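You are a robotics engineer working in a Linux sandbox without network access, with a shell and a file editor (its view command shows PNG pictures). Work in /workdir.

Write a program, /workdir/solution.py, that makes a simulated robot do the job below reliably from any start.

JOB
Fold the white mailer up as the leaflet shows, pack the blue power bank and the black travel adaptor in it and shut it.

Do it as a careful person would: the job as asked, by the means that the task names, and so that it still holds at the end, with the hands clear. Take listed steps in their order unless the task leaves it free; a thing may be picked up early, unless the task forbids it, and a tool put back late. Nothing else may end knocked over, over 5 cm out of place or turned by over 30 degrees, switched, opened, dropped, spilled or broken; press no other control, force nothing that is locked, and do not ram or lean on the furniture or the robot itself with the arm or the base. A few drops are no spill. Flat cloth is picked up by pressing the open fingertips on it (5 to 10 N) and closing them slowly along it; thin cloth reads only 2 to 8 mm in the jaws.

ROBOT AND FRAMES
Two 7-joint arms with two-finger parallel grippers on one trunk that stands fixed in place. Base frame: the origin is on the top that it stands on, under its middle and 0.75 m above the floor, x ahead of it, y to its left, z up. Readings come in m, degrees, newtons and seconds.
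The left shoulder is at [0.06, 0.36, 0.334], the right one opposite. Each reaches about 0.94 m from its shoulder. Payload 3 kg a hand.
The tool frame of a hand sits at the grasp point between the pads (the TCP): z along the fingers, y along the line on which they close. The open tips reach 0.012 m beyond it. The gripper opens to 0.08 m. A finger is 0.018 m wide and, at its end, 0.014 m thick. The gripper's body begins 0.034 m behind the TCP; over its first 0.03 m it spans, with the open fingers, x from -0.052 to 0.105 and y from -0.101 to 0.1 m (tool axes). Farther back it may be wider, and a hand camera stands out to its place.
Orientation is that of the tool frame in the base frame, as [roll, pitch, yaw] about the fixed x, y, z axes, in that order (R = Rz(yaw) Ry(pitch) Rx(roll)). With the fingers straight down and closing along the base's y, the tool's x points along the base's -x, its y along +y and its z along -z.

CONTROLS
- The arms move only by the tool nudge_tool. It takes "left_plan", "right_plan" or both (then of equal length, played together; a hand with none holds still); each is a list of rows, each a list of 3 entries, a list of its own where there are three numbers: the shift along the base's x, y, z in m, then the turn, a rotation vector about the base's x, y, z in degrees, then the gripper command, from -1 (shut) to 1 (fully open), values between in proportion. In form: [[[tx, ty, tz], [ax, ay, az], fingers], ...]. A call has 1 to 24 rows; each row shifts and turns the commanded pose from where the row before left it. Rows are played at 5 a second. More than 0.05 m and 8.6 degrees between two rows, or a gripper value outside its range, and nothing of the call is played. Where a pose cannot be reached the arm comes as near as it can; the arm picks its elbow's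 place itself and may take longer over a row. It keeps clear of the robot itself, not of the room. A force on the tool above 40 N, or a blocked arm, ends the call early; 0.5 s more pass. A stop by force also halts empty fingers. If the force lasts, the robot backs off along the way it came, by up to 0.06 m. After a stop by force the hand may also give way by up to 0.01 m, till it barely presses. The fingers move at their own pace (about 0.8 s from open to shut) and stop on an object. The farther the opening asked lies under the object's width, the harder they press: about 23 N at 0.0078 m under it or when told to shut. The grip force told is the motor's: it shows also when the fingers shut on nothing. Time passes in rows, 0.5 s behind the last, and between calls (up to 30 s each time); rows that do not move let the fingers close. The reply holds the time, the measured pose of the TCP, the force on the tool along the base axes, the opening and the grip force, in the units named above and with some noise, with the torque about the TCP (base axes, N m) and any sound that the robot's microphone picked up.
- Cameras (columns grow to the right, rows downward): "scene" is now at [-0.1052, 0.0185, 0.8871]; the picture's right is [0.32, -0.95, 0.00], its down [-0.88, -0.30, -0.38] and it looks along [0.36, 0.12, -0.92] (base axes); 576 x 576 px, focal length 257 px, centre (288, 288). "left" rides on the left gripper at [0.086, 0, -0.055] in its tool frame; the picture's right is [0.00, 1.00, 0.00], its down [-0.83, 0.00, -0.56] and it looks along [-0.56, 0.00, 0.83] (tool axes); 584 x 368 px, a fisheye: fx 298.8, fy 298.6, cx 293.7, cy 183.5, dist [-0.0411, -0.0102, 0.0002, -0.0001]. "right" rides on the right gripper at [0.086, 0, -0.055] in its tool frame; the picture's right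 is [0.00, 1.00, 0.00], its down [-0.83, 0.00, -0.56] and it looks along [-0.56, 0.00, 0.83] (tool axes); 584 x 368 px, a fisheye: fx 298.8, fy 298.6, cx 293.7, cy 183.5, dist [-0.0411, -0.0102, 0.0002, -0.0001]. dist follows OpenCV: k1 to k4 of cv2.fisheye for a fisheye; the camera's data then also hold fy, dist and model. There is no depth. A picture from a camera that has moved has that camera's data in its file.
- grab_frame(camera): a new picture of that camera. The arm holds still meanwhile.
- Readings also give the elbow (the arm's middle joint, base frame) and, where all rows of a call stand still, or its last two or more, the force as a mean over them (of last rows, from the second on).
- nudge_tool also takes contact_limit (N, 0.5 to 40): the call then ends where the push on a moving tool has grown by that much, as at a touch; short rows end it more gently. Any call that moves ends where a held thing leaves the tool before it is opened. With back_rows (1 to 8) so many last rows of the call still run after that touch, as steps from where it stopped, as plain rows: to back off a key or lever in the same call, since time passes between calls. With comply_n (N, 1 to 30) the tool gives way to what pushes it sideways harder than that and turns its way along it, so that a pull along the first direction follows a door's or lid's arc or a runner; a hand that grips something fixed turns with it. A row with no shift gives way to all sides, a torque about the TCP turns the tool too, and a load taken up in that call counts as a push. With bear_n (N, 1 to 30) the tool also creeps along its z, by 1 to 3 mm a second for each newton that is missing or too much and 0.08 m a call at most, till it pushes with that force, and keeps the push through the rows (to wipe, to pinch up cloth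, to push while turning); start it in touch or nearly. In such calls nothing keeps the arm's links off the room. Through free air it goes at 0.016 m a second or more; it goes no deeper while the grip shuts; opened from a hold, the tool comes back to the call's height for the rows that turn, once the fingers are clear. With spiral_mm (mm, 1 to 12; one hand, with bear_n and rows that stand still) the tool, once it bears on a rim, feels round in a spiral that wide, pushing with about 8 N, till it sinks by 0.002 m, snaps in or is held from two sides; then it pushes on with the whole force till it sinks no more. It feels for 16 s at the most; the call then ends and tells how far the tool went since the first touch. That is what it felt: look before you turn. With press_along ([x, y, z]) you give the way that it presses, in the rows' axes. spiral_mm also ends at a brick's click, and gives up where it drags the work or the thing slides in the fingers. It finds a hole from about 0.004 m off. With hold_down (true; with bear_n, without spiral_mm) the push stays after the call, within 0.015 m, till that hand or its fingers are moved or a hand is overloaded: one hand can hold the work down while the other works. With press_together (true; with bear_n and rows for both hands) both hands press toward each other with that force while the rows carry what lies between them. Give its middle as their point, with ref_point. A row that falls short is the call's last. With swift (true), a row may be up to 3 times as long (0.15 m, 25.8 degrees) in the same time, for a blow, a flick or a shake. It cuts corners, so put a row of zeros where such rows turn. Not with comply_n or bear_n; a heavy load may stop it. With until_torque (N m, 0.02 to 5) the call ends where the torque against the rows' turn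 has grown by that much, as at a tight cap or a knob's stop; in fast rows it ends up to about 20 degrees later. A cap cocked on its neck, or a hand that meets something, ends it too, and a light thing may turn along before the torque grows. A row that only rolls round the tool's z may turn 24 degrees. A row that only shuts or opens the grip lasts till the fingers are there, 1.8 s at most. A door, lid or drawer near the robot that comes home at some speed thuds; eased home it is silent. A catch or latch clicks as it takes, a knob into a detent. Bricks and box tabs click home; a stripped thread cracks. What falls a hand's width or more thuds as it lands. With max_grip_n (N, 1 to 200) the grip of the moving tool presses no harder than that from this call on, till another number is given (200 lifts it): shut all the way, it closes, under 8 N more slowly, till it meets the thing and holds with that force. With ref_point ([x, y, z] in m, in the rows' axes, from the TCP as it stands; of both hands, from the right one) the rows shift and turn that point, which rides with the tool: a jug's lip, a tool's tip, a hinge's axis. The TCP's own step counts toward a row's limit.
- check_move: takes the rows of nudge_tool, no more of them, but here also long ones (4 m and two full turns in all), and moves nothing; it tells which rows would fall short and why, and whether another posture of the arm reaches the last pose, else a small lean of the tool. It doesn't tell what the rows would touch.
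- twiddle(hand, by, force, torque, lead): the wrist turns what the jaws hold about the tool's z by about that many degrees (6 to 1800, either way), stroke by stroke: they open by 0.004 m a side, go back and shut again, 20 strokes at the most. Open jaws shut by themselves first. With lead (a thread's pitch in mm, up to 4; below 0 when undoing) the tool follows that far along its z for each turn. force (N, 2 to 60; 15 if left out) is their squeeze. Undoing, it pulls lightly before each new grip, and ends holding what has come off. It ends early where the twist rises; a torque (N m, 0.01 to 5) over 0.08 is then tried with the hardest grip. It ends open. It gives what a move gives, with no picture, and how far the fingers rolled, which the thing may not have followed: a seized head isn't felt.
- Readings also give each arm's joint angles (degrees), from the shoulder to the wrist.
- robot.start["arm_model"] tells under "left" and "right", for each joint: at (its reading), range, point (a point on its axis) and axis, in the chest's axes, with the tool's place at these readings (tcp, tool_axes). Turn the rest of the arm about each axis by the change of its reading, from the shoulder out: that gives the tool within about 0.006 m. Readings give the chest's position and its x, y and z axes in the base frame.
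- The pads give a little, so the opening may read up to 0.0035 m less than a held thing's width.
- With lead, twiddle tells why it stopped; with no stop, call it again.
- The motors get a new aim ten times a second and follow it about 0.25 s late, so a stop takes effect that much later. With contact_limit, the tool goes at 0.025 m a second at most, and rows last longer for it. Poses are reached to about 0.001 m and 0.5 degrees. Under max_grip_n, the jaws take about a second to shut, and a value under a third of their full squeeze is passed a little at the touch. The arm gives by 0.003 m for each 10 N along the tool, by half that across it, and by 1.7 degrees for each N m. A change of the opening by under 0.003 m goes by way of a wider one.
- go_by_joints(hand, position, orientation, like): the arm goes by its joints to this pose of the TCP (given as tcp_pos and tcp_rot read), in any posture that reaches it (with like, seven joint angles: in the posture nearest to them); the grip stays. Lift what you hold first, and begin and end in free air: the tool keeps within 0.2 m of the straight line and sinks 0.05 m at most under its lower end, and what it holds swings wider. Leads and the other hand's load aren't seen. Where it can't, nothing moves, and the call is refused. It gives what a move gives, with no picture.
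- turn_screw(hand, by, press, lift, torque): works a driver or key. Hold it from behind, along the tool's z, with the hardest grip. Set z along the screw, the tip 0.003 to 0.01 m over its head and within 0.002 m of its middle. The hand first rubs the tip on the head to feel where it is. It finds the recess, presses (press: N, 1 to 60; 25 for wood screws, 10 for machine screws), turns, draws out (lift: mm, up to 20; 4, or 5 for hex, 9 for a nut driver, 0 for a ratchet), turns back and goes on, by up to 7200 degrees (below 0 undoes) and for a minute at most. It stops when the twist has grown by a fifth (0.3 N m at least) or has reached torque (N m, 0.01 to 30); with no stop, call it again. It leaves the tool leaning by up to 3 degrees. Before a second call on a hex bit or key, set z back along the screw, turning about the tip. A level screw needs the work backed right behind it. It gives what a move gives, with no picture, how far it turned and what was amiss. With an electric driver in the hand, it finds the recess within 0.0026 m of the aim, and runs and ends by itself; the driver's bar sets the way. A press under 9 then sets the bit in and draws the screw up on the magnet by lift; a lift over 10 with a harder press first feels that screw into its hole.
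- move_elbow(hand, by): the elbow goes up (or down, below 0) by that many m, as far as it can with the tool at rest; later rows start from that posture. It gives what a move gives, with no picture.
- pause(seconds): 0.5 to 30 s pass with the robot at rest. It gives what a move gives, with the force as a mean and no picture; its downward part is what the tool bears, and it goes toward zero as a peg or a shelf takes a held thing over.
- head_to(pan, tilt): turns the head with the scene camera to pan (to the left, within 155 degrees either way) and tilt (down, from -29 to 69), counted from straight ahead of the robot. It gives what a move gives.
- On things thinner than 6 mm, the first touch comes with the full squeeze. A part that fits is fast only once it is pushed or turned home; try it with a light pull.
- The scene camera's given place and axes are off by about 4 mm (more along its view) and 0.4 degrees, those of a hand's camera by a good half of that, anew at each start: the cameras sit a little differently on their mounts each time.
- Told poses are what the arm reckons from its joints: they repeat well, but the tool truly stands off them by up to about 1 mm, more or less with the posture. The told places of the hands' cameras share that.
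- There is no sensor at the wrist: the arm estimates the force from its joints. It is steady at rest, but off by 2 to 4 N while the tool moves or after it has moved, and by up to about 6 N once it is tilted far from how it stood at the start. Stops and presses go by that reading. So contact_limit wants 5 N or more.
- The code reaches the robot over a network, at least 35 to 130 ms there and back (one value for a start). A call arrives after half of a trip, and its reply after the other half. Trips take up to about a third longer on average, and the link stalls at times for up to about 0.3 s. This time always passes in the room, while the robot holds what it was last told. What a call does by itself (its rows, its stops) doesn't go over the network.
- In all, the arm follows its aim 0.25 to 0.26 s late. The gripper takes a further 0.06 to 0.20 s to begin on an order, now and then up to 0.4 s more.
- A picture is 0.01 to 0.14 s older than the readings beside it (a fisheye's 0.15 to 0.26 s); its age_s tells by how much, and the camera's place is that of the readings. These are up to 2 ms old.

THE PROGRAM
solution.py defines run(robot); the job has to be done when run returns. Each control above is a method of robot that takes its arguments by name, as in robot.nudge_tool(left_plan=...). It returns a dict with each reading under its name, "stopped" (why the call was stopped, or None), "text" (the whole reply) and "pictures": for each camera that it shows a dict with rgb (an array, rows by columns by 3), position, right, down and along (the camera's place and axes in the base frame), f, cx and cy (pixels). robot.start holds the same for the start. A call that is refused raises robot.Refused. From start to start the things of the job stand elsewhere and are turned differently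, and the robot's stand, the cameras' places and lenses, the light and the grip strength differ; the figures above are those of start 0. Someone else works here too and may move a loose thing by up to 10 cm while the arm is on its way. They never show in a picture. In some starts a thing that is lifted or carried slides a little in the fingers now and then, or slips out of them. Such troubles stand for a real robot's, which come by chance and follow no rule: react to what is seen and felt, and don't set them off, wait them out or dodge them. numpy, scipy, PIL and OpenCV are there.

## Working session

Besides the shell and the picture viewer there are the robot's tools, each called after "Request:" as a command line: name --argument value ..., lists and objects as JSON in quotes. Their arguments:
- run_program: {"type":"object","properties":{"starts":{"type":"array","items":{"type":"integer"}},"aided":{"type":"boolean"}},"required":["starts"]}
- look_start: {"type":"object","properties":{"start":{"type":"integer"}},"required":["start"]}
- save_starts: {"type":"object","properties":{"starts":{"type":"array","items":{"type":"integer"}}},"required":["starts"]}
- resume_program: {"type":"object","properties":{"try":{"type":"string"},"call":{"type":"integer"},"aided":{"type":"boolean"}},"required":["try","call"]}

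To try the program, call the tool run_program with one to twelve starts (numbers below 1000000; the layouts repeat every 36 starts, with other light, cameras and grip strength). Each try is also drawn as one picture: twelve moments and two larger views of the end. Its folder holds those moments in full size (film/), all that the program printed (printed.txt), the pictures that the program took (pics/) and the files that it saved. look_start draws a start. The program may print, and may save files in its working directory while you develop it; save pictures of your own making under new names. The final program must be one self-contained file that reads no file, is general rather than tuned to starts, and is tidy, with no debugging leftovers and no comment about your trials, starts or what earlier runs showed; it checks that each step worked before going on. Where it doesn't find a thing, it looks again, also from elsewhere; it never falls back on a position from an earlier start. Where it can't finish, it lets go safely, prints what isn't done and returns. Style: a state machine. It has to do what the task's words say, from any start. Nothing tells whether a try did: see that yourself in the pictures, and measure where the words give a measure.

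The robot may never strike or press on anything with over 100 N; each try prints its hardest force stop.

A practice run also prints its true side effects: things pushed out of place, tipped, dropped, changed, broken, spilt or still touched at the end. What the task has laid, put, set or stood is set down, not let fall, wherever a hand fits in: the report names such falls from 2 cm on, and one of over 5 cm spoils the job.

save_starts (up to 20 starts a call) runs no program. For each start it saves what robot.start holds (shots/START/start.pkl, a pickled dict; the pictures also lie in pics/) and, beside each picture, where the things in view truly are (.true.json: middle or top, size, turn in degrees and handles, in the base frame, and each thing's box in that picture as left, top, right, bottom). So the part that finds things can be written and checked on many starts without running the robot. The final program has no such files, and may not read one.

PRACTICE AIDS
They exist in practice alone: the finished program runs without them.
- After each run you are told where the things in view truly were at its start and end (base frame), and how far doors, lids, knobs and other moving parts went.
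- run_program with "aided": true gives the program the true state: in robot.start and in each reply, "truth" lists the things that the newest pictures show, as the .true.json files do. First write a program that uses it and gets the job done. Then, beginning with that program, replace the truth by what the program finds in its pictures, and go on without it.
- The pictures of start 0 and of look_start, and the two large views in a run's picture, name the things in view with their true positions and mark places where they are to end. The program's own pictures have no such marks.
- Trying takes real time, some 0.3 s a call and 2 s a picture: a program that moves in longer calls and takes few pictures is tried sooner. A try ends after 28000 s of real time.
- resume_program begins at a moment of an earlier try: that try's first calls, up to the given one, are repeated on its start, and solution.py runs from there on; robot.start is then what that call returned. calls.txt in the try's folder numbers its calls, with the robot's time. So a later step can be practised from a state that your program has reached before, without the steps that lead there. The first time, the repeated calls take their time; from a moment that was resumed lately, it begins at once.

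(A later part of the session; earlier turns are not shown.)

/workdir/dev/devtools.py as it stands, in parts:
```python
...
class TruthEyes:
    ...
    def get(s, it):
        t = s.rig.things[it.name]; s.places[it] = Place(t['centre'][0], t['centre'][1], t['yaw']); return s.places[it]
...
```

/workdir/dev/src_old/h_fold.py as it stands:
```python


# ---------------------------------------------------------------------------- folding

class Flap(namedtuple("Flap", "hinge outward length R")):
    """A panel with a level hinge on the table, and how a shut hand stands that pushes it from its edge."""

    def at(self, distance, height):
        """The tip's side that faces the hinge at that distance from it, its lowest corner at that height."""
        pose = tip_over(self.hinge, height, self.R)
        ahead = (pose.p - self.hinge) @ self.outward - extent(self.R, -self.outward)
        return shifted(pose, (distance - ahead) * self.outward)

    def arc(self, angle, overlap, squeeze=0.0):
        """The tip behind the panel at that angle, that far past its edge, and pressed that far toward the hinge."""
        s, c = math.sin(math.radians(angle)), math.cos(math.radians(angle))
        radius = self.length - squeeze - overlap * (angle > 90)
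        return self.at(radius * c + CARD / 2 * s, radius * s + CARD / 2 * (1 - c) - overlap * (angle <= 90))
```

```bash
cd /workdir/dev/src; cat h_fold.py
```

```text
# ---------------------------------------------------------------------------- folding

# Where the mailer has to lie for each step, so that both arms have room and the table still bears it.
FLAT_PLACE = Place(0.06, 0, -90)
WING_PLACE = Place(0.122, 0, -90)
BACK_PLACE = Place(0.15, 0, -90)
SIDE_PLACE = {"left": Place(0.295, -0.04, -90), "right": Place(0.295, 0.075, -90)}
LAST_WALL_PLACE = Place(0.315, -0.06, -90)
PACK_PLACE = Place(0.28, 0, -90)

SPRUNG = 16  # The angle at which a panel rests after its first lift.
# Angles of a side's outer wall and of its inner wall against that, as the side is first lifted and then rolled.
SIDE_LIFT = ((3, 11), (7, 13), (10, 15), (13, 19), (16, 23), (19, 26), (25, 29), (31, 32), (38, 35), (45, 38), (50, 42))
SIDE_RAISE = ((18, 2), (22, 3), (25, 5), (27, 11), (28, 22), (33, 25), (38, 29), (45, 33), (52, 37), (62, 41), (75, 46))
SIDE_ROLL = ((87, 55), (90, 70), (90, 80), (90, 90))
# Opening, X and height of fingertips that squeeze a side; they rise as its tabs ride up on the bottom.
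SIDE_SQUEEZE = ((0.04, 0.0755, 0.033), (0.032, 0.0795, 0.033), (0.024, 0.0835, 0.032), (0.02, 0.085, 0.0335),
                (0.016, 0.087, 0.0355), (0.012, 0.0885, 0.0375), (0.0085, 0.0895, 0.039))
# Slope of the lid, distance of the rear fingertip from its hinge, and opening, as the lid is shut.
LID_SHUT = ((100, 0.11, 0.044), (110, 0.103, 0.044), (120, 0.096, 0.044), (128, 0.089, 0.044), (134, 0.083, 0.044),
            (138, 0.079, 0.044), (143, 0.075, 0.044), (148, 0.073, 0.044), (153, 0.072, 0.044), (157, 0.072, 0.05),
            (159, 0.071, 0.058), (161, 0.07, 0.066), (163, 0.069, 0.074), (166, 0.067, 0.08), (172, 0.066, 0.08),
            (178, 0.066, 0.08), (183, 0.066, 0.08))
LID_HINGE = vec(0.063, 0.074)


def slope(degrees):
    return heading(degrees)[:2]


def side_edge(outer, inner, length=0.07):
    """X and height of the point on the outside of an inner wall that lies that far from its hinge."""
    return (vec(0.093, CARD / 2) + 0.073 * slope(outer) + 0.007 * slope(outer + inner / 2)
            + length * slope(outer + inner) + CARD / 2 * slope(outer + inner - 90))


def near(place, goal, distance=0.012, angle=3.0):
    return np.linalg.norm(place.at() - goal.at()) < distance and abs(wrap(place.yaw - goal.yaw)) < angle


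class Flap(namedtuple("Flap", "hinge outward length R")):
    """A panel with a level hinge on the table, and how a shut hand stands that pushes it from its edge."""

    def at(self, distance, height):
        """The tip's side that faces the hinge at that distance from it, its lowest corner at that height."""
        pose = tip_over(self.hinge, height, self.R)
        ahead = (pose.p - self.hinge) @ self.outward - extent(self.R, -self.outward)
        return shifted(pose, (distance - ahead) * self.outward)

    def beyond(self, gap, height):
        return self.at(self.length + gap, height)

    def arc(self, angle, overlap, squeeze=0.0):
        """The tip behind the panel at that angle, that far past its edge, and pressed that far toward the hinge."""
        c, s = slope(angle)
        radius = self.length - squeeze - overlap * (angle > 90)
        return self.at(radius * c + CARD / 2 * s, radius * s + CARD / 2 * (1 - c) - overlap * (angle <= 90))


class Folder:
    """The folds of the mailer. Card springs back, so each crease is bent well past where it is to stay."""

    def __init__(self, rig, eyes):
        self.rig, self.eyes = rig, eyes

    def approach(self, hand, pose, opening):
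        """Hovers over a pose and makes sure that the mailer is still where it was."""
        self.rig.hover(hand, pose, opening)
        self.eyes.confirm(hand)

    def hold_down(self, hand, pose, opening):
        self.rig.rest(OTHER[hand])
        self.approach(hand, pose, opening)
        self.rig.press(hand, pose)

    def pinch(self, hand, pose, **options):
        rig = self.rig
        rig.opening[hand] = 0.01
        rig.must({hand: pose}, step=0.003)
        rig.grip(hand, 0, **options)
        if not 0.0012 < rig.gap(hand) < 0.006:
            raise Trouble("the fingers missed the card")

    # ------------------------------------------------------------------------ panels with a level hinge

    def prise(self, flaps):
        """Lifts flat panels by pushing on their cut edges, so that they stay far enough up for a finger."""
        rig = self.rig
        heights = rig.seat({hand: flap.beyond(0.008, 0) for hand, flap in flaps.items()})
        if len(flaps) == 1:
            (hand, flap), = flaps.items()
            if not rig.feel(hand, flap.beyond(-0.008, heights[hand])):
                raise Trouble("the finger missed an edge")
            error = (rig.pose(hand).p - flap.beyond(0, 0).p) @ flap.outward
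            flaps = {hand: flap._replace(hinge=flap.hinge + error * flap.outward)}
        rig.must({hand: flap.beyond(-0.003, heights[hand]) for hand, flap in flaps.items()}, step=0.002, wait=1)
        rig.must({hand: [flap.arc(angle, -heights[hand], 0.003) for angle in np.linspace(2, 47, 10)]
                  for hand, flap in flaps.items()})
        rig.must({hand: [flap.arc(47, 0, -0.006), flap.beyond(0.01, 0.6 * flap.length)]
                  for hand, flap in flaps.items()}, step=0.012)

    def bend(self, flaps, start, top, overlap):
        """Pushes raised panels over to the top angle, with the tips at last that far past their edges."""
        rig = self.rig
        start = min(start, 80)
        rig.must({hand: [flap.arc(start, -0.02, -0.008), flap.arc(start, 0.011, -0.007)]
                  for hand, flap in flaps.items()}, step=0.012)
        up = np.r_[np.linspace(start, 90, math.ceil((90 - start) / 7) + 1), np.arange(top, 95, -6.0)[::-1]]
        rig.must({hand: [flap.arc(angle, np.interp(angle, (90, 120, max(top, 121)), (0.011, 0.013, overlap)),
                                  0.002 * (angle < 110)) for angle in up] for hand, flap in flaps.items()})
        rig.dwell()
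        rig.must({hand: [flap.arc(angle, np.interp(angle, (120, max(top, 121)), (0.013, overlap)))
                         for angle in np.arange(top - 10, 0.55 * top - 25, -10)] for hand, flap in flaps.items()})

    def fold_flap(self, hand, flap, angle, top, overlap=0.013):
        self.rig.hover(hand, flap.beyond(0.008, 0), 0)
        if angle < 9:
            self.prise({hand: flap})
        else:
            self.rig.descend({hand: flap.arc(min(angle, 80), 0, -0.008)}, 0.02)
        self.bend({hand: flap}, max(angle, SPRUNG), top, overlap)
        self.rig.leave(*HANDS, over=0.05)

    def crease_tuck(self, shape):
        """The tuck flap is left springy: pressing on the front wall, it keeps the lid shut."""
        box = shape.place
        self.hold_down("left", tip_over(box.at(-0.068, 0.12), CARD, attitude(box.yaw + 18)), 0.04)
        flap = Flap(box.at(0.04, 0.254), heading(box.yaw + 90), 0.0665, attitude(box.yaw + 180))
        self.fold_flap("right", flap, shape.angles["tuck"], 112)

    def crease_wings(self, shape, hands):
        """Two flat wings are prised against each other; else one is folded while the other hand holds the lid."""
        rig, box = self.rig, shape.place
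        broad = {hand: Flap(box.at(-SIDE[hand] * 0.082, 0.206), heading(box.yaw + 90 + 90 * SIDE[hand]), 0.063,
                            attitude(box.yaw + 90)) for hand in HANDS}
        narrow = {hand: flap._replace(R=attitude(box.yaw + 90 - 90 * SIDE[hand])) for hand, flap in broad.items()}
        if max(shape.angles[hand + " wing"] for hand in HANDS) < 9:
            rig.hover("left", broad["left"].beyond(0.008, 0), 0)
            self.approach("right", broad["right"].beyond(0.008, 0), 0)
            self.prise(broad)
            self.bend(narrow, SPRUNG, 154, 0.024)
            rig.leave(*HANDS, over=0.05)
            return
        hand, other = hands[0], OTHER[hands[0]]
        self.hold_down(other, tip_over(box.at(-SIDE[other] * 0.075, 0.09), CARD,
                                       attitude(box.yaw + 90 - 70 * SIDE[other])), 0)
        self.fold_flap(hand, narrow[hand], shape.angles[hand + " wing"], 154, 0.024)

    def crease_front(self, shape):
        box = shape.place
        self.hold_down("left", tip_over(box.at(-0.115, 0.042), CARD, attitude(box.yaw - 90, 4, box.yaw - 90)), 0.07)
        flap = Flap(box.at(0.025, -0.0615), heading(box.yaw - 90), 0.0725, attitude(box.yaw + 180))
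        self.fold_flap("right", flap, shape.angles["front"], 140)

    # ------------------------------------------------------------------------ the back wall, by a wing of the lid

    @staticmethod
    def on_wing(box, back, short=0.0):
        """The right hand on the right wing, with the back wall at an angle and the lid level."""
        Y, z = vec(0.0615, CARD / 2) + (0.0725 - short) * slope(back) + (0.062, 0.03)
        return Pose(box.at(0.082, Y, z), attitude(box.yaw + 90))

    def take_wing(self, shape):
        rig, pose = self.rig, self.on_wing(shape.place, shape.angles["back"])
        rig.rest("left")
        self.approach("right", pose, 0.03)
        rig.descend({"right": pose}, 0.05)
        rig.must({"right": pose}, step=0.015)
        self.pinch("right", pose)

    def drop_wing(self, goal, back):
        rig = self.rig
        rig.must({"right": self.on_wing(goal, back)}, step=0.012)
        rig.grip("right", 0.03)
        rig.leave("right", over=0.06)

    def crease_back(self, shape):
        """The wing cranks the back wall over and then takes the mailer forward."""
        rig, box, back = self.rig, BACK_PLACE, shape.angles["back"]
        self.take_wing(shape)
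        rig.must({"right": self.on_wing(box, back)}, step=0.01)
        hold = tip_over(box.at(-0.055, -0.038), CARD, attitude(box.yaw + 90))
        rig.hover("left", hold, 0.04)
        rig.press("left", shifted(hold, -0.001 * UP))
        for start in (back, 80):
            rig.must({"right": [self.on_wing(box, angle, 0.0005) for angle in np.arange(137, start, -6.5)[::-1]]})
            rig.dwell()
            rig.must({"right": [self.on_wing(box, angle, 0.0005) for angle in np.linspace(130, 80, 7)]})
        rig.leave("left")
        rig.rest("left")
        self.drop_wing(SIDE_PLACE["left"], 73)

    # ------------------------------------------------------------------------ carrying by the front wall

    @staticmethod
    def on_front(box, X, lean=0.0):
        return tip_over(box.at(X, -0.0615 - lean), 0.056, attitude(box.yaw + 180))

    def take_front(self, shape, X):
        rig = self.rig
        start = self.on_front(shape.place, X, 0.05 * slope(shape.angles["front"])[0])
        rig.rest("left")
        self.approach("right", start, 0.03)
        rig.descend({"right": start}, 0.03)
        rig.must({"right": start}, step=0.015)
        self.pinch("right", self.on_front(shape.place, X), max_grip_n=200)

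    def drop_front(self, goal, X):
        rig = self.rig
        rig.move({"right": self.on_front(goal, X)}, step=0.01)
        rig.grip("right", 0.03)
        rig.leave("right")
        self.eyes.expect(place=goal)

    def carry(self, shape, goal):
        if shape.angles["front"] > 60:
            self.take_front(shape, 0.03)
            self.drop_front(goal, 0.03)
        else:
            self.take_wing(shape)
            self.drop_wing(goal, shape.angles["back"])
            self.eyes.expect(place=goal)

    # ------------------------------------------------------------------------ the ears

    def turn_ear(self, shape, hand, wall):
        """On a back ear the hand leans out, so that it passes the lid's wing."""
        rig, box = self.rig, shape.place
        sx, sy = -SIDE[hand], 1 if wall == "back" else -1

        def fork(angle, lean_out=0.0):
            c, s = slope(angle)
            along = sx * c * heading(box.yaw) - sy * s * heading(box.yaw + 90)
            lean = np.interp(angle, (50, 120), (0, 16)) if wall == "back" else 0
            point = box.at(sx * 0.09, sy * (0.0615 + lean_out)) + (0.049 if wall == "back" else 0.042) * along
            return tip_over(point, 0.05 - 0.009 * slope(lean)[1], attitude(bearing(-along), lean, bearing(along)))

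        start = max(shape.angles["%s %s ear" % (hand, wall)], 0)
        rig.hover(hand, fork(start, 0.012), 0.05)
        rig.descend({hand: fork(start, 0.012)}, 0.035)
        rig.must({hand: shifted(fork(start, 0.012), 0.002 * UP)}, step=0.02)
        self.pinch(hand, fork(start), max_grip_n=12)
        rig.must({hand: [fork(angle) for angle in np.arange(153, start, -8.0)[::-1]]}, wait=1)
        rig.dwell()
        rig.must({hand: [fork(angle) for angle in np.linspace(153, 88, 9)]})
        rig.grip(hand, 0.02, max_grip_n=200)
        rig.leave(hand, over=0.04)

    def turn_ears(self, shape, hand, walls):
        box, other = shape.place, OTHER[hand]
        X = 0.175 if other == "right" else -0.155
        self.hold_down(other, tip_over(box.at(X, 0.04), CARD, attitude(box.yaw + 90 - 90 * SIDE[other])), 0)
        for wall in walls:
            self.turn_ear(shape, hand, wall)
        self.rig.leave(other, over=0.01)

    def gather_ears(self, box):
        """The left hand draws both left ears together, which stands the front and back walls up and holds the box."""
        rig = self.rig
        steps = [(opening, tip_over(box.at(-0.092, Y), z, attitude(box.yaw + turn))) for opening, Y, z, turn in (
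            (0.044, 0.004, 0.07, 6), (0.036, 0.003, 0.068, 9), (0.028, 0.002, 0.066, 12), (0.02, 0.001, 0.063, 15),
            (0.012, 0, 0.06, 18), (0.006, 0, 0.057, 18))]
        rig.rest("right")
        self.approach("left", steps[0][1], steps[0][0])
        rig.descend({"left": steps[0][1]}, 0.012)
        for rig.opening["left"], pose in steps:
            rig.must({"left": pose}, step=0.002, wait=1)

    # ------------------------------------------------------------------------ the side walls

    def lift_side(self, box, hand):
        """Prises a side up on one corner of the fingertip, gets the other corner below its edge and creases it."""
        rig, sx = self.rig, -SIDE[hand]
        upright, outward = attitude(box.yaw + 90 + 90 * sx), sx * heading(box.yaw)
        radial = bearing(box.at(sx * 0.25) - FOOT[hand])
        first = upright.T @ (-0.009 * outward - 0.0145 * heading(box.yaw + 90)) + TIP * UP

        def touching(corner, Y, X, z, yaw, lean):
            R = about(heading(radial + 90), lean) @ about(UP, -sx * yaw) @ upright
            return Pose(box.at(sx * X, Y, z) - R @ corner, R)

        def on_first(X, z, yaw=6, lean=0):
            return touching(first, -0.0145, X, z, yaw, lean)

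        rig.hover(hand, on_first(0.251, 0), 0)
        height = rig.seat({hand: on_first(0.251, 0)})[hand]
        if not rig.feel(hand, on_first(0.235, height)):
            raise Trouble("the finger missed an edge")
        box = box.moved((rig.pose(hand).p - on_first(0.243, 0).p) @ outward * outward)
        rig.must({hand: on_first(0.24, height)}, step=0.001, wait=1)
        lift = [side_edge(0, angle, 0.0665) + (0, height) for angle in (1, 3, 6, 10)]
        rig.must({hand: [on_first(*point) for point in lift]})
        X, z = lift[-1]
        flush = on_first(X, z, 0, 15)
        second = flush.R.T @ (box.at(sx * X, 0.0145, z) - flush.p)
        rig.must({hand: [on_first(X, z, 6, lean) for lean in (4, 8, 12, 15, 15)] + [on_first(X, z, 3, 15), flush]
                  + [touching(second, 0.0145, X, z, yaw, lean) for yaw, lean in (
                      (-3, 15), (-5, 15), (-5, 15), (-5, 11), (-5, 7), (-5, 3), (-5, 0), (0, 0))]})
        path = [side_edge(*angles) + (-0.0035 if angles[0] < 20 else -0.002, height) for angles in SIDE_LIFT]
        rig.must({hand: [touching(second, 0.0145, X, z, 0, 0) for X, z in path]}, step=0.01)
        rig.dwell(2)
        rig.must({hand: [on_first(0.19, 0.12, 0), on_first(0.225, 0.1, 0)]}, step=0.015)
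        return box

    def roll_side(self, box, hand):
        """One finger rolls the inner wall over the ears, and both squeeze the side till its tabs click home."""
        rig, sx, R = self.rig, -SIDE[hand], attitude(box.yaw + 90)

        def astride(X, z):
            return tip_over(box.at(sx * X, 0.004), z, R)

        def face(X, z):
            return astride(X + 0.0145 + rig.opening[hand] / 2, z)

        def behind(outer, inner, squeeze=0.0):
            over = outer + inner > 90
            X, z = side_edge(outer, inner, 0.07 - 0.015 * over)
            return face(X - squeeze, z - 0.015 * (not over))

        rig.must({hand: [face(0.245, 0.08), face(0.25, 0.04)]}, step=0.015)
        rig.must({hand: [behind(*angles, 0.001) for angles in SIDE_RAISE]}, step=0.012)
        for rig.opening[hand] in (0.016, 0.032, 0.048, 0.065):
            rig.must({hand: behind(*SIDE_RAISE[-1], 0.001)})
        rig.must({hand: [behind(*angles) for angles in SIDE_ROLL] + [face(0.033, 0.063)]}, step=0.008)
        for rig.opening[hand] in (0.056, 0.048):
            rig.must({hand: face(0.033, 0.063)})
        rig.must({hand: face(0.033, 0.033)}, step=0.005)
        rig.clicks = 0
        for rig.opening[hand], X, z in SIDE_SQUEEZE:
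            rig.must({hand: astride(X, z)}, step=0.002, wait=1 if rig.opening[hand] > 0.022 else 2)
        for force in (6, 9, 6):
            rig.opening[hand] = 0.014
            rig.must({hand: astride(0.0895, 0.039)}, step=0.003, wait=2)
            if rig.clicks >= 2:
                break
            rig.opening[hand] = 0
            rig.must({hand: astride(0.0885, 0.039)}, wait=4, max_grip_n=force)
            for z in (0.034, 0.031, 0.029, 0.027, 0.025):
                if rig.clicks < 2 and rig.force(hand)[2] < 22:
                    rig.move({hand: astride(0.0885, z)}, step=0.002, wait=1)
        rig.grip(hand, 0.03, max_grip_n=200)
        rig.leave(hand, over=0.055)

    def fold_side(self, shape, hand):
        rig, box = self.rig, shape.place
        if shape.angles[hand + " outer"] < 12:
            box = self.lift_side(box, hand)
        else:
            pose = tip_over(box.at(-SIDE[hand] * 0.26), 0.1, attitude(box.yaw + 90))
            rig.hover(hand, pose, 0)
            rig.descend({hand: pose}, 0)
        self.roll_side(self.eyes.side_lifted(box, hand), hand)

    def fold_right_side(self, shape):
        self.gather_ears(shape.place)
        self.fold_side(shape, "right")
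        self.rig.leave("left")

    def fold_left_side(self, shape):
        rig = self.rig
        self.take_front(shape, 0.06)
        try:
            hold = self.on_front(LAST_WALL_PLACE, 0.06)
            rig.must({"right": hold}, step=0.01)
            rig.must({"right": shifted(hold, -0.003 * UP)}, step=0.001)
            self.fold_side(shape._replace(place=LAST_WALL_PLACE), "left")
        finally:
            rig.let_go("left")
            rig.rest("left")
            self.drop_front(PACK_PLACE, 0.06)

    # ------------------------------------------------------------------------ the lid

    def raise_lid(self, box, start):
        R = attitude(box.yaw + 90, 20, box.yaw + 90)

        def behind(angle, gap):
            past = angle > 70
            Y, z = (LID_HINGE + (0.108 if past else 0.1215) * slope(angle) + CARD / 2 * slope(angle - 90)
                    + 0.0103 * slope(-20) + TIP * past * slope(70))
            return Pose(box.at(0, Y + gap, z), R)

        self.approach("right", shifted(behind(start, 0.04), 0.06 * UP), 0)
        self.rig.must({"right": [behind(start, 0.04), behind(start, 0.015)]}, step=0.02)
        self.rig.must({"right": [behind(start, 0)] + [behind(angle, -0.002) for angle in np.arange(105, start, -5)[::-1]]},
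                      step=0.012)
        self.rig.dwell(2)
        self.rig.must({"right": [behind(angle, 0) for angle in (95, 85, 75, 71)]})
        self.rig.by("right", 0.07 * UP, step=0.015)

    def tuck_lid(self, box, start):
        """Astride the lid's front crease, one finger pushes the lid down and the other steers the tuck flap in."""
        rig = self.rig

        def astride(angle, distance):
            Y, z = LID_HINGE + distance * slope(angle) + CARD / 2 * slope(angle - 90)
            return tip_over(box.at(0, Y - rig.opening["right"] / 2), z, attitude(box.yaw + 180))

        rig.opening["right"] = LID_SHUT[0][2]
        first = shifted(astride(start, 0.12), 0.008 * heading(box.yaw + 90))
        rig.must({"right": [Pose(rig.aim["right"].p * (1, 1, 0) + (first.p[2] + 0.055) * UP, rig.aim["right"].R),
                            shifted(first, 0.055 * UP)]})
        rig.must({"right": shifted(first, -0.006 * UP)}, step=0.008)
        for angle, distance, opening in LID_SHUT:
            if angle > start + 5:
                rig.opening["right"] = opening
                rig.must({"right": astride(angle, distance)}, step=0.006)
                if rig.force("right")[2] > 14:
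                    break
        rig.dwell()
        rig.by("right", 0.03 * UP, step=0.006)
        rig.leave("right")

    def press_lid(self, box):
        pose = tip_over(box.at(0, -0.035), 0.0755, attitude(box.yaw + 180))
        self.approach("right", pose, 0)
        self.rig.descend({"right": pose}, 0.035)
        self.rig.move({"right": shifted(pose, -0.004 * UP)}, step=0.004)
        self.rig.dwell()
        self.rig.leave("right")

    def shut_lid(self, shape):
        box, start = shape.place, shape.angles["back"] + shape.angles["lid"]
        self.rig.rest("left")
        if start > 155:
            self.press_lid(box)
            return
        if start < 75:
            self.raise_lid(box, start - 3)
            box, start = self.eyes.lid_raised(box)
        else:
            self.rig.hover("right", Pose(box.at(0, 0.03, 0.24), attitude(box.yaw + 180)), LID_SHUT[0][2])
        self.tuck_lid(box, start)
```

```bash
cd /workdir/dev; cat devtools.py build.sh cam.py off.py logs.sh short.sh; cat z1.py y9.py y8.py y7.py; cat steps4.py
```

```text
# ============================================================ DEV ONLY
LOG = open('log.txt', 'w')
np.set_printoptions(precision=4, suppress=True, linewidth=200)
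def log(*a):
    print(*a, file=LOG); LOG.flush()
SH={'front wall':'F','back wall':'B','lid':'L','tuck flap':'T','left front ear':'lfe','right front ear':'rfe','left back ear':'lbe','right back ear':'rbe','left outer wall':'lo','left wall top':'lt','left inner wall':'li','right outer wall':'ro','right wall top':'rt','right inner wall':'ri','left lid wing':'lw','right lid wing':'rw'}
class DevRig(Rig):
    def __init__(s, robot):
        s.n = 0; s.things = {}; s.ang = {}; s.seen = {}; s.verbose = False; s.box = None
        super().__init__(robot); s.take(robot.start)
        for h in HANDS:
            if robot.start[h + '_grip_force'] > 3: s.opening[h] = 0
    def take(s, r):
        tr = r.get('truth', [])
        if isinstance(tr, dict): tr = tr.get('things', [])
        s.seen = {}; s.fresh = set()
        for t in tr:
            n = t['name']; s.things[n] = t; s.fresh.add(n)
            if n == 'white mailer': s.box = Place(t['centre'][0], t['centre'][1], t['yaw']); s.tilt = (t.get('tilt'), t['centre'][2])
            elif n.startswith('white mailer ') and n[13:] in SH: s.ang[SH[n[13:]]] = s.seen[SH[n[13:]]] = t['now']
        Y = []
        for n, t in s.things.items():
            if n in s.fresh and n[13:] in ('front wall', 'back wall', 'left outer wall', 'right outer wall'):
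                Y.append((n[13:], vec(*t['pivot'])))
        s.pivots = dict(Y)
    def call(s, name, **kw):
        try: r = super().call(name, **kw)
        except s.robot.Refused as e:
            log('   REFUSED', name, str(e)[:200]); raise
        s.n += 1; s.take(r)
        extra = ' '.join(l for l in r['text'].split('\n') if not l.startswith(('left_','right_','time_s','chest','head pan','pictures','truth','left joints','right joints','stopped','stops so far')))
        if name != 'grab_frame' and (r.get('stopped') or extra.strip()): log(f'   [{s.n}] {name}', r.get('stopped') and str(r['stopped'])[:110] or '', extra[:220])
        return r
    def say(s, tag, hands='lr'):
        r = s.reading; o = f"[{s.n}] {tag} t={r['time_s']:.0f}"
        for h in HANDS:
            if h[0] in hands:
                o += f" | {h[0]} {np.round(s.pose(h).p*1000).astype(int).tolist()} F{np.round(s.force(h)).astype(int).tolist()} g{s.gap(h)*1000:.0f}".replace(', ', ',')
                if 'q' in hands: o += ' q' + str(np.round(s.joints(h)).astype(int).tolist()).replace(' ', '')
        b = s.box
        log(o, f'| box {b.x*1000:.0f},{b.y*1000:.0f},{b.yaw:.0f}' + (f' tilt{s.tilt}' if s.tilt[0] else '') if b else '', ' '.join(f'{k}={v:.0f}' for k, v in sorted(s.seen.items()) if abs(v) > 1.5))
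    def look(s, c='scene'): return s.call('grab_frame', camera=c)
class TruthEyes:
    def __init__(s, rig):
        s.rig = rig; s.places = {}; s.room = None
    def survey(s, k=None):
        rig = s.rig; rig.call('head_to', pan=0, tilt=69); rig.look()
        k = k or STAND(rig)
        table, boxes = {'A': ((-0.45, 0.37, -0.68, 0.88), [(-0.41,-0.12,-0.25,0.5), (-0.14,0.11,0.72,0.95)]),
                        'B': ((-0.1, 0.72, -0.59, 0.95), [(0.42,0.7,-0.13,0.9), (0.19,0.43,-0.53,-0.30)]),
                        'C': ((-0.1, 0.72, -0.95, 0.56), [(0.42,0.7,-0.53,0.11), (0.19,0.43,-0.9,-0.68)])}[k]
        P = Room.cells(); cl = np.zeros(Room.SHAPE, bool)
        for x0, x1, y0, y1 in boxes: cl |= (P[...,0] > x0) & (P[...,0] < x1) & (P[...,1] > y0) & (P[...,1] < y1)
        s.room = Room(table, cl); rig.walls = (table[2], table[3] + 0.03)
        for it in (BANK, ADAPTOR): s.item(it)
    def get(s, it):
        t = s.rig.things[it.name]; s.places[it] = Place(t['centre'][0], t['centre'][1], t['yaw']); return s.places[it]
    def item(s, it):
        s.rig.look()
        for c in HANDS:
            if it.name not in s.rig.fresh: s.rig.look(c)
        if it.name not in s.rig.fresh: log('   not seen', it.name)
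        return s.get(it)
    def item_near(s, it, place, hand):
        s.rig.look(hand); p = s.get(it); return p._replace(yaw=wrap(p.yaw, place.yaw))
    def blank(s):
        s.rig.look()
        for it in (BANK, ADAPTOR):
            if it.name in s.rig.fresh: s.get(it)
        s.rig.say('blank', ''); return s.rig.box
def STAND(rig):
    b = rig.box
    if b.y < -0.1: return 'C'
    return 'B' if any(abs(b.x - x) < 0.012 and abs(b.y - y) < 0.012 and abs(wrap(b.yaw - a)) < 5 for x, y, a in ((0.17,0.11,135),(0.08,0.15,-91),(0.16,0.19,-140),(0.08,0.18,-77))) else 'A'
def run(robot):
    import traceback
    try: experiment(robot)
    except Exception: log(traceback.format_exc())
def fine_box(rig):
    """box place from the pivots of the parts"""
    P = {'front wall': (0, -0.0615), 'back wall': (0, 0.0615), 'left outer wall': (-0.093, 0), 'right outer wall': (0.093, 0)}
    flat = {'tuck flap': (0, 0.254), 'lid': (0, 0.134), 'left lid wing': (-0.082, 0.194), 'right lid wing': (0.082, 0.194)}
    b = rig.box; A = [(0, 0)]; W = [(b.x, b.y)]
    for n, t in rig.things.items():
        if n in rig.fresh and 'pivot' in t and t['pivot'][2] < 0.0035:
            loc = turned(vec(*t['pivot'][:2]) - (b.x, b.y), -b.yaw)
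            if n[13:] in P or n[13:] in flat: A.append({**P, **flat}[n[13:]]); W.append(t['pivot'][:2])
    A, W = np.array(A, float), np.array(W, float); a, w = A - A.mean(0), W - W.mean(0)
    if len(A) < 3: return b
    yaw = math.degrees(math.atan2((a[:,0]*w[:,1]-a[:,1]*w[:,0]).sum(), (a*w).sum())); o = W.mean(0) - turned(A.mean(0), yaw)
    res = np.abs(turned(A, yaw) + o - W).max()
    if res > 0.002: log('   fine_box residual', res)
    return Place(o[0], o[1], yaw)
#!/bin/bash
cd /workdir; cat dev/src/*.py dev/devtools.py "$@" > solution.py; python3 -m py_compile solution.py
import numpy as np, json, cv2
def loadpic(path):
    c=json.load(open(path[:-4]+'.json')); c['rgb']=cv2.imread(path)[:,:,::-1].copy(); return c
def project(c,P):
    d=np.asarray(P,float)-np.array(c['position']); x=d@np.array(c['right']); y=d@np.array(c['down']); z=d@np.array(c['along'])
    if c.get('model')=='fisheye' or 'dist' in c:
        r=np.hypot(x,y)+1e-12; th=np.arctan2(r,z); k=c['dist']; t=th*(1+k[0]*th**2+k[1]*th**4+k[2]*th**6+k[3]*th**8)
        return np.stack([c['f']*t*x/r+c['cx'],c['fy']*t*y/r+c['cy']],-1)
    z=np.where(z>1e-3,z,1e-3); return np.stack([c['f']*x/z+c['cx'],c['f']*y/z+c['cy']],-1)
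def ortho(c,ctr,yaw,X,Y,res,z=0.003):
    xs=np.arange(X[0],X[1],res); ys=np.arange(Y[1],Y[0],-res); gx,gy=np.meshgrid(xs,ys); cs,sn=np.cos(np.radians(yaw)),np.sin(np.radians(yaw))
    P=np.stack([ctr[0]+cs*gx-sn*gy,ctr[1]+sn*gx+cs*gy,gx*0+z],-1); uv=project(c,P).astype('f4')
    return cv2.remap(c['rgb'],uv[...,0],uv[...,1],cv2.INTER_CUBIC)
import glob
src=''.join(open(f).read() for f in sorted(glob.glob('/workdir/dev/src/*.py')))
exec(src)
np.set_printoptions(precision=3, suppress=True, linewidth=200)
def rep(hand, pose, other=None):
    q=posture(hand,pose)
    if q is None: return 'none'
    oq=REST_POSTURE[OTHER[hand]] if other is None else posture(OTHER[hand],other)
    own=balls(hand,q)
    return 'q%s self%.0f post%.0f oth%.0f'%(str(np.round(q).astype(int).tolist()).replace(' ',''),1000*gap_between(own[WRIST_BALLS], own[:3*BALLS_EACH]),1000*gap_between(own,POST),1000*gap_between(own,balls(OTHER[hand],oq)) if oq is not None else -999)
#!/bin/bash
cd /workdir; n=$(ls runs | tail -1 | cut -d_ -f1); for d in runs/${2:-$n}_*; do echo "== $d"; cut -c1-${1:-220} $d/log.txt; done
#!/bin/bash
cd /workdir; dev/logs.sh 300 $2 | sed -E 's/ (lbe|lfe|rbe|rfe)=(8[3-9]|9[0-3])//g; s/ L=-8[01]//; s/ B=(8[6-9]|9[01])//; s/ F=(8[6-9]|9[01])//; s/np.float64//g; s/the commanded pose.*//' | cut -c1-${1:-170}
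def experiment(robot):
    rig = DevRig(robot); eyes = TruthEyes(rig)
    pinch = hold_front(rig, 'right', Place(0.315, -0.06, -90))
    rig.look(); box = fine_box(rig); log(box)
    wall(rig, box, 'left'); home(rig, 'left')
    rig.must({'right': [pinch(Place(0.315, -0.06, -90)), pinch(Place(0.28, 0.0, -90))]}, step=0.01)
    rig.grip('right', 0.024); leave(rig, 'right', 0.03); home(rig, 'right'); rig.look(); rig.say('end')
    rig.things.setdefault(ADAPTOR.name, {'centre': [0.181, 0.719, 0.013], 'yaw': -18})
    eyes.survey('B')
    pack(rig, eyes, ADAPTOR, 0.030)
    eyes.places[ADAPTOR] = rig.box
    Handler(rig, eyes).put_aside(BANK, rig.box); rig.look('left'); eyes.get(BANK)
    pack(rig, eyes, BANK, -0.026)
    rig.look(); box = fine_box(rig); log(box); rig.say('packed')
    raise_lid(rig, box); box = fine_box(rig); log(box)
    shut_lid(rig, box)
def experiment(robot):
    rig = DevRig(robot); rig.opening['left'] = 0.006; rig.aim['left'] = shifted(rig.aim['left'], -0.005 * UP); rig.look(); box = fine_box(rig); log(box)
    hand = 'right'; sx = 1
    def side(X, z, Y=0, yaw=0): return tip_over(box.at(sx * (X + 0.009), Y), z, attitude(box.yaw + 90 + 90 * sx + yaw))
    come(rig, hand, side(0.251, 0.0), 0, 0.003, forward)
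    for b0, b1, z0, step in ((0.003, 0.004, 0.0005, 0.003), (0.003, 0.004, 0.0005, 0.01), (0.002, 0.004, 0.0005, 0.01), (0.003, 0.005, 0.0012, 0.01), (0.003, 0.003, 0.0012, 0.003), (0.003, 0.005, 0.0018, 0.01)):
        rig.must({hand: [side(0.249, 0.002), side(0.247, z0)]}, step=0.003); rig.feel(hand, side(0.235, z0))
        err = float((rig.pose(hand).p - side(0.243, 0).p) @ heading(box.yaw)) * sx; box = box.moved(err * sx * heading(box.yaw))
        rig.must({hand: side(0.243 - b0, z0)}, step=0.002, wait=1)
        log('---', b0, b1, z0, step, 'err %.4f' % err, np.round(rig.pose(hand).p * 1000, 1), np.round(rig.force(hand)))
        path = []
        for o, s in ((0.2, 0.3), (0.5, 0.7), (1, 1.4), (2, 2.8), (3, 4)):
            X, z = chain(o, s, 0.07); path.append(side(X - np.interp(z, (0, 0.008), (b0, b1)), z + z0))
        rig.must({hand: path}, step=step); rig.say('up')
        rig.must({hand: side(0.249, z + z0)})
def experiment(robot):
    rig = DevRig(robot); rig.opening['left'] = 0.006; rig.aim['left'] = shifted(rig.aim['left'], -0.005 * UP); eyes = TruthEyes(rig); rig.look(); box = fine_box(rig); log(box)
    wall(rig, box, 'right'); leave(rig, 'left', 0.03); home(rig, 'left'); rig.look(); rig.say('free')
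    pinch = hold_front(rig, 'right', Place(0.315, -0.06, -90))
    rig.look(); box = fine_box(rig); log(box)
    wall(rig, box, 'left'); home(rig, 'left')
    rig.must({'right': [pinch(Place(0.315, -0.06, -90)), pinch(Place(0.28, 0.0, -90))]}, step=0.01)
    rig.grip('right', 0.024); leave(rig, 'right', 0.03); home(rig, 'right'); rig.look(); rig.say('end')
    rig.things.setdefault(ADAPTOR.name, {'centre': [0.181, 0.719, 0.013], 'yaw': -18})
    eyes.survey('B')
    pack(rig, eyes, ADAPTOR, 0.030)
    eyes.places[ADAPTOR] = rig.box
    Handler(rig, eyes).put_aside(BANK, rig.box); rig.look('left'); eyes.get(BANK)
    pack(rig, eyes, BANK, -0.026)
    rig.look(); box = fine_box(rig); log(box); rig.say('packed')
    raise_lid(rig, box); box = fine_box(rig); log(box)
    shut_lid(rig, box)
def experiment(robot):
    rig = DevRig(robot); rig.opening['right'] = 0; rig.aim['right'] = shifted(rig.aim['right'], -0.004 * UP); eyes = TruthEyes(rig)
    rig.look(); box = Place(0.296, -0.041, -90.0)
    ear(rig, box, 'left', 1); leave(rig, 'right', 0.01, forward); home(rig, 'left'); home(rig, 'right')
    rig.look(); rig.say('look', '')
    if rig.ang['lw'] < 84: return
    carry(rig, 'right', Place(0.295, 0.075, -90))
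    ears(rig, 'right', 0.155)
    rig.look(); rig.say('look', '')
    box = fine_box(rig); log(box)
    def grab(gap, Y, z, yaw):
        rig.opening['left'] = gap; return tip_over(box.at(-0.092, Y), z, attitude(box.yaw + yaw))
    come(rig, 'left', grab(0.044, 0.004, 0.07, 6), 0.044, 0.012); rig.say('over', 'lq')
    for gap, Y, z, yaw in ((0.044, 0.004, 0.070, 6), (0.036, 0.003, 0.068, 9), (0.028, 0.002, 0.066, 12), (0.02, 0.001, 0.063, 15), (0.012, 0, 0.06, 18), (0.006, 0, 0.057, 18)):
        rig.must({'left': grab(gap, Y, z, yaw)}, step=0.002, wait=1)
    rig.say('grab', 'l'); rig.look(); box = fine_box(rig); log(box)
    wall(rig, box, 'right'); leave(rig, 'left', 0.03); home(rig, 'left'); rig.look(); rig.say('free')
    pinch = hold_front(rig, 'right', Place(0.315, -0.06, -90))
    rig.look(); box = fine_box(rig); log(box)
    wall(rig, box, 'left'); home(rig, 'left')
    rig.must({'right': [pinch(Place(0.315, -0.06, -90)), pinch(Place(0.28, 0.0, -90))]}, step=0.01)
    rig.grip('right', 0.024); leave(rig, 'right', 0.03); home(rig, 'right'); rig.look(); rig.say('end')
    rig.things.setdefault(ADAPTOR.name, {'centre': [0.181, 0.719, 0.013], 'yaw': -18})
    eyes.survey('B')
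    pack(rig, eyes, ADAPTOR, 0.030)
    eyes.places[ADAPTOR] = rig.box
    Handler(rig, eyes).put_aside(BANK, rig.box); rig.look('left'); eyes.get(BANK)
    pack(rig, eyes, BANK, -0.026)
    rig.look(); box = fine_box(rig); log(box); rig.say('packed')
    raise_lid(rig, box); box = fine_box(rig); log(box)
    shut_lid(rig, box)
def pack(rig, eyes, item, X):
    handler = Handler(rig, eyes); depth = 0.009
    grasp, place = handler.pick(item, depth); hand = grasp.hand; rig.say('picked %.3f' % grasp.across, hand[0] + 'q')
    rig.look(); box = fine_box(rig); log(box)
    def at(z): return tip_over(box.at(X, 0.004), z, attitude(box.yaw + 90))
    high = 0.095 + item.height - depth
    rig.must({hand: shifted(rig.aim[hand], (at(high).p[2] - rig.aim[hand].p[2]) * UP)}, step=0.025)
    rig.swing({hand: tip_over(box.at(-SIDE[hand] * 0.145, 0), high, at(high).R)}); rig.must({hand: at(high)}, step=0.03); rig.say('over', hand[0] + 'q'); rig.look(hand)
    rig.move({hand: at(0.038)}, step=0.008, contact_limit=8); rig.say('in', hand[0])
    rig.move({hand: at(0.028)}, step=0.001, contact_limit=5); rig.say('low', hand[0])
    rig.grip(hand, grasp.across + 0.006); rig.call('pause', seconds=1); rig.look(hand); log(rig.things[item.name])
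    leave(rig, hand, 0.06); home(rig, hand)
def d2(a): return vec(math.cos(math.radians(a)), math.sin(math.radians(a)))
HINGE = vec(0.063, 0.074)
def on_tuck(lam, T, u): return HINGE + 0.12 * d2(lam) + u * d2(lam + T) + 0.0015 * d2(lam + T - 90)
def raise_lid(rig, box, hand='right'):
    R = attitude(box.yaw + 90, 20, box.yaw + 90)
    def behind(lam, back=0.0):
        P = HINGE + (0.1215 - 0.0135 * (lam > 70)) * d2(lam) + 0.0015 * d2(lam - 90) + (0.0103 + back) * d2(-20) + 0.0124 * (lam > 70) * d2(70)
        return Pose(box.at(0, *P), R)
    come(rig, hand, behind(4, 0.02), 0, 0.08); rig.must({hand: behind(4, 0.015)}, step=0.015); rig.say('behind', hand[0] + 'q')
    rig.must({hand: behind(4, 0.0)}, step=0.005); rig.say('pressed', hand[0])
    for lam in range(15, 106, 10):
        rig.must({hand: [behind(lam - 5, -0.002), behind(lam, -0.002)]}); rig.say('lam %d' % lam, hand[0])
    rig.call('pause', seconds=3); rig.say('held', hand[0] + 'q')
    rig.must({hand: [behind(l) for l in (95, 85, 75, 71)]}); rig.by(hand, 0.05 * UP, step=0.015); rig.look(); rig.say('free', hand[0])
def shut_lid(rig, box, hand='right'):
    R = attitude(box.yaw + 180); rig.opening[hand] = OPEN; lam0 = rig.ang['B'] + rig.ang['L']
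    def rear(lam, s):
        Y, z = HINGE + s * d2(lam) + 0.0015 * d2(lam - 90); return tip_over(box.at(0, Y - rig.opening[hand] / 2), z, R)
    first = shifted(rear(lam0, 0.12), 0.006 * heading(box.yaw + 90))
    rig.must({hand: shifted(first, 0.04 * UP)}); rig.say('over', hand[0] + 'q')
    rig.must({hand: shifted(first, -0.02 * UP)}, step=0.01); rig.say('astride', hand[0])
    for lam, s, op in ((100, 0.095, 0.08), (110, 0.09, 0.08), (120, 0.085, 0.08), (130, 0.078, 0.08), (134, 0.074, 0.072), (136, 0.072, 0.064), (138, 0.07, 0.056), (143, 0.065, 0.056), (147, 0.062, 0.056), (151, 0.062, 0.056), (156, 0.062, 0.056),
                       (158, 0.062, 0.064), (160, 0.062, 0.072), (163, 0.064, 0.08), (168, 0.066, 0.08), (173, 0.066, 0.08), (177, 0.066, 0.08), (180, 0.066, 0.08), (183, 0.066, 0.08)):
        rig.opening[hand] = op; ok = rig.move({hand: rear(lam, s)}, step=0.006, wait=1); rig.say('lam %d' % lam, hand[0])
        if not ok or rig.force(hand)[2] > 12: break
    rig.call('pause', seconds=3); rig.say('held', hand[0] + 'q')
    rig.by(hand, 0.03 * UP, step=0.004); rig.say('up', hand[0]); rig.call('pause', seconds=3); rig.look(hand); rig.look(); rig.say('free', hand[0])
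```

View /workdir/start0/pics/000_scene.png

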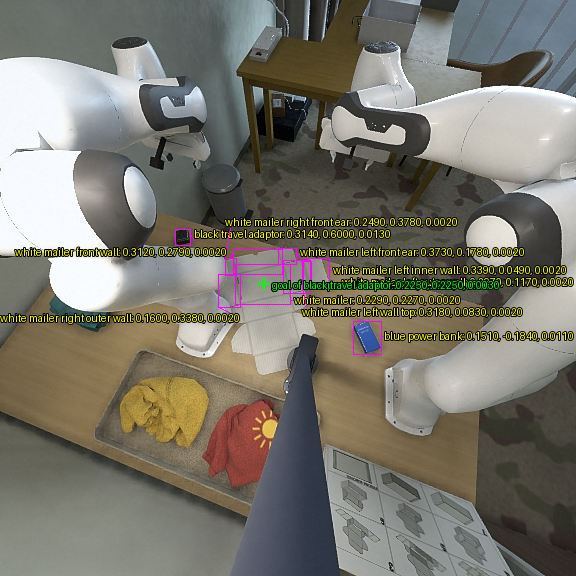

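```bash
cd /workdir; ls runs | tail -5; ls runs/066_start9 runs/066_start9/pics | head -50; ls shots/0 shots/0/pics; cat dev/src_old/*.py | wc -l; ls dev/src_old; python3 - <<'E'
import json,glob
for s in range(36):
    t=json.load(open(f'/workdir/shots/{s}/pics/000_scene.true.json'))
    if isinstance(t,dict): t=t.get('things',t)
    o={x['name']:x for x in t}
    def f(n):
        if n in o: return '%6.2f %6.2f %5.0f'%(o[n]['centre'][0],o[n]['centre'][1],o[n]['yaw'])
        return '        -          '
    print(s, f('white mailer'),'|',f('blue power bank'),'|',f('black travel adaptor'), [n for n in o if not n.startswith(('white mailer','blue power','black travel'))])
E
```

```text
062_start9
063_start9
064_start9
065_start9
066_start9
runs/066_start9:
calls.txt
film
film.png
log.txt
pics
printed.txt
solution.py

runs/066_start9/pics:
327_scene.json
327_scene.png
328_scene.json
328_scene.png
336_scene.json
336_scene.png
384_scene.json
384_scene.png
386_scene.json
386_scene.png
387_scene.json
387_scene.png
388_scene.json
388_scene.png
389_left.json
389_left.png
390_scene.json
390_scene.png
392_left.json
392_left.png
397_scene.json
397_scene.png
401_left.json
401_left.png
407_left.json
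407_left.png
410_scene.json
410_scene.png
412_left.json
412_left.png
422_left.json
422_left.png
424_scene.json
424_scene.png
427_left.json
427_left.png
432_scene.json
432_scene.png
437_left.json
437_left.png
shots/0:
pics
start.pkl

shots/0/pics:
000_left.json
000_left.png
000_left.true.json
000_right.json
000_right.png
000_right.true.json
000_scene.json
000_scene.png
000_scene.true.json
702
a_geo.py
b_arm.py
c_blank.py
f_items.py
g_slide.py
h_fold.py
0   0.23   0.23   122 |   0.15  -0.18   -51 |   0.31   0.60   -57 []
1   0.19  -0.16   101 |   0.07   0.13   -94 |   0.22  -0.56    68 ['red t-shirt', 'laundry tray', 'folded teal t-shirt', 'yellow long-sleeved t-shirt']
2   0.27   0.23   101 |   0.19  -0.15   166 |   0.24   0.61     1 []
3   0.17   0.11   135 |   0.23   0.54    89 |   0.08  -0.22  -169 ['yellow long-sleeved t-shirt', 'laundry tray', 'red t-shirt']
4   0.23   0.31   110 |   0.16  -0.16    95 |   0.24   0.56    94 ['folded teal t-shirt']
5   0.21   0.02    59 |   0.21  -0.25   -46 |   0.33   0.42   -58 []
6   0.25   0.21    69 |   0.15  -0.16     3 |   0.23   0.60  -125 []
7   0.24   0.20   108 |   0.26  -0.16   -61 |   0.22   0.56  -123 ['folded teal t-shirt']
8   0.26   0.17    76 |   0.24  -0.15    89 |   0.20   0.62   -36 ['folded teal t-shirt']
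9   0.08   0.15   -91 |   0.26   0.55    72 |   0.26  -0.17    87 ['yellow long-sleeved t-shirt', 'red t-shirt', 'laundry tray', 'mailer leaflet']
10   0.27   0.29   101 |   0.19  -0.15  -120 |   0.18   0.56   124 ['folded teal t-shirt']
11   0.24   0.34    79 |   0.26  -0.10    96 |   0.16   0.67   -21 ['folded teal t-shirt']
12   0.24   0.17    64 |   0.18  -0.21   107 |   0.25   0.56   144 ['folded teal t-shirt']
13   0.22   0.29    79 |   0.17  -0.20   -56 |   0.23   0.60   162 ['folded teal t-shirt']
14   0.24   0.28    62 |   0.25  -0.15   -15 |   0.14   0.60   153 ['folded teal t-shirt']
15   0.23   0.28    92 |   0.26  -0.16    86 |   0.26   0.61   -52 []
16   0.27   0.35   111 |   0.31  -0.06   160 |   0.03   0.70    41 ['folded teal t-shirt']
17   0.18   0.18    80 |   0.20  -0.17    21 |   0.27   0.54  -163 ['folded teal t-shirt']
18   0.09   0.19  -156 |   0.16  -0.20   173 |   0.24   0.54  -151 []
19   0.09   0.20   -10 |   0.25  -0.12   -97 |   0.00   0.64   -72 ['folded teal t-shirt']
20   0.22   0.16    76 |   0.15  -0.17  -109 |   0.26   0.58    -4 []
21   0.14   0.17   121 |   0.15  -0.13  -120 |   0.15   0.61   -19 ['folded teal t-shirt']
22   0.24   0.20    77 |   0.15  -0.15  -170 |   0.33   0.62   -64 []
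23   0.23   0.24    88 |   0.15  -0.04    89 |   0.18   0.72   -84 ['folded teal t-shirt']
24   0.16   0.19  -140 |   0.12   0.57  -107 |   0.09  -0.17  -122 ['yellow long-sleeved t-shirt', 'laundry tray', 'red t-shirt']
25   0.23   0.04   112 |   0.26  -0.37   -80 |   0.26   0.40   166 []
26   0.23   0.08    87 |   0.26  -0.28    77 |   0.31   0.38   155 []
27   0.08   0.18   -77 |   0.06   0.62    69 |   0.15  -0.17   -21 ['yellow long-sleeved t-shirt', 'laundry tray', 'red t-shirt']
28   0.23   0.25    85 |   0.30  -0.17   -35 |   0.18   0.55    74 ['folded teal t-shirt']
29   0.26   0.27    67 |   0.09  -0.14   133 |   0.19   0.66    60 ['folded teal t-shirt']
30   0.27   0.33    79 |   0.22  -0.10  -126 |   0.21   0.67   -36 ['folded teal t-shirt']
31   0.25   0.26    96 |   0.08  -0.15   -96 |   0.16   0.59   173 ['folded teal t-shirt']
32   0.26   0.37   103 |   0.29  -0.06   166 |   0.17   0.66   -78 ['folded teal t-shirt']
33   0.23   0.14    66 |   0.16  -0.19    95 |   0.18   0.58    17 ['folded teal t-shirt']
34   0.25   0.21   116 |   0.18  -0.18  -111 |   0.30   0.57    19 []
35   0.23   0.30   103 |   0.15  -0.14    -8 |   0.17   0.64    92 ['folded teal t-shirt']
```

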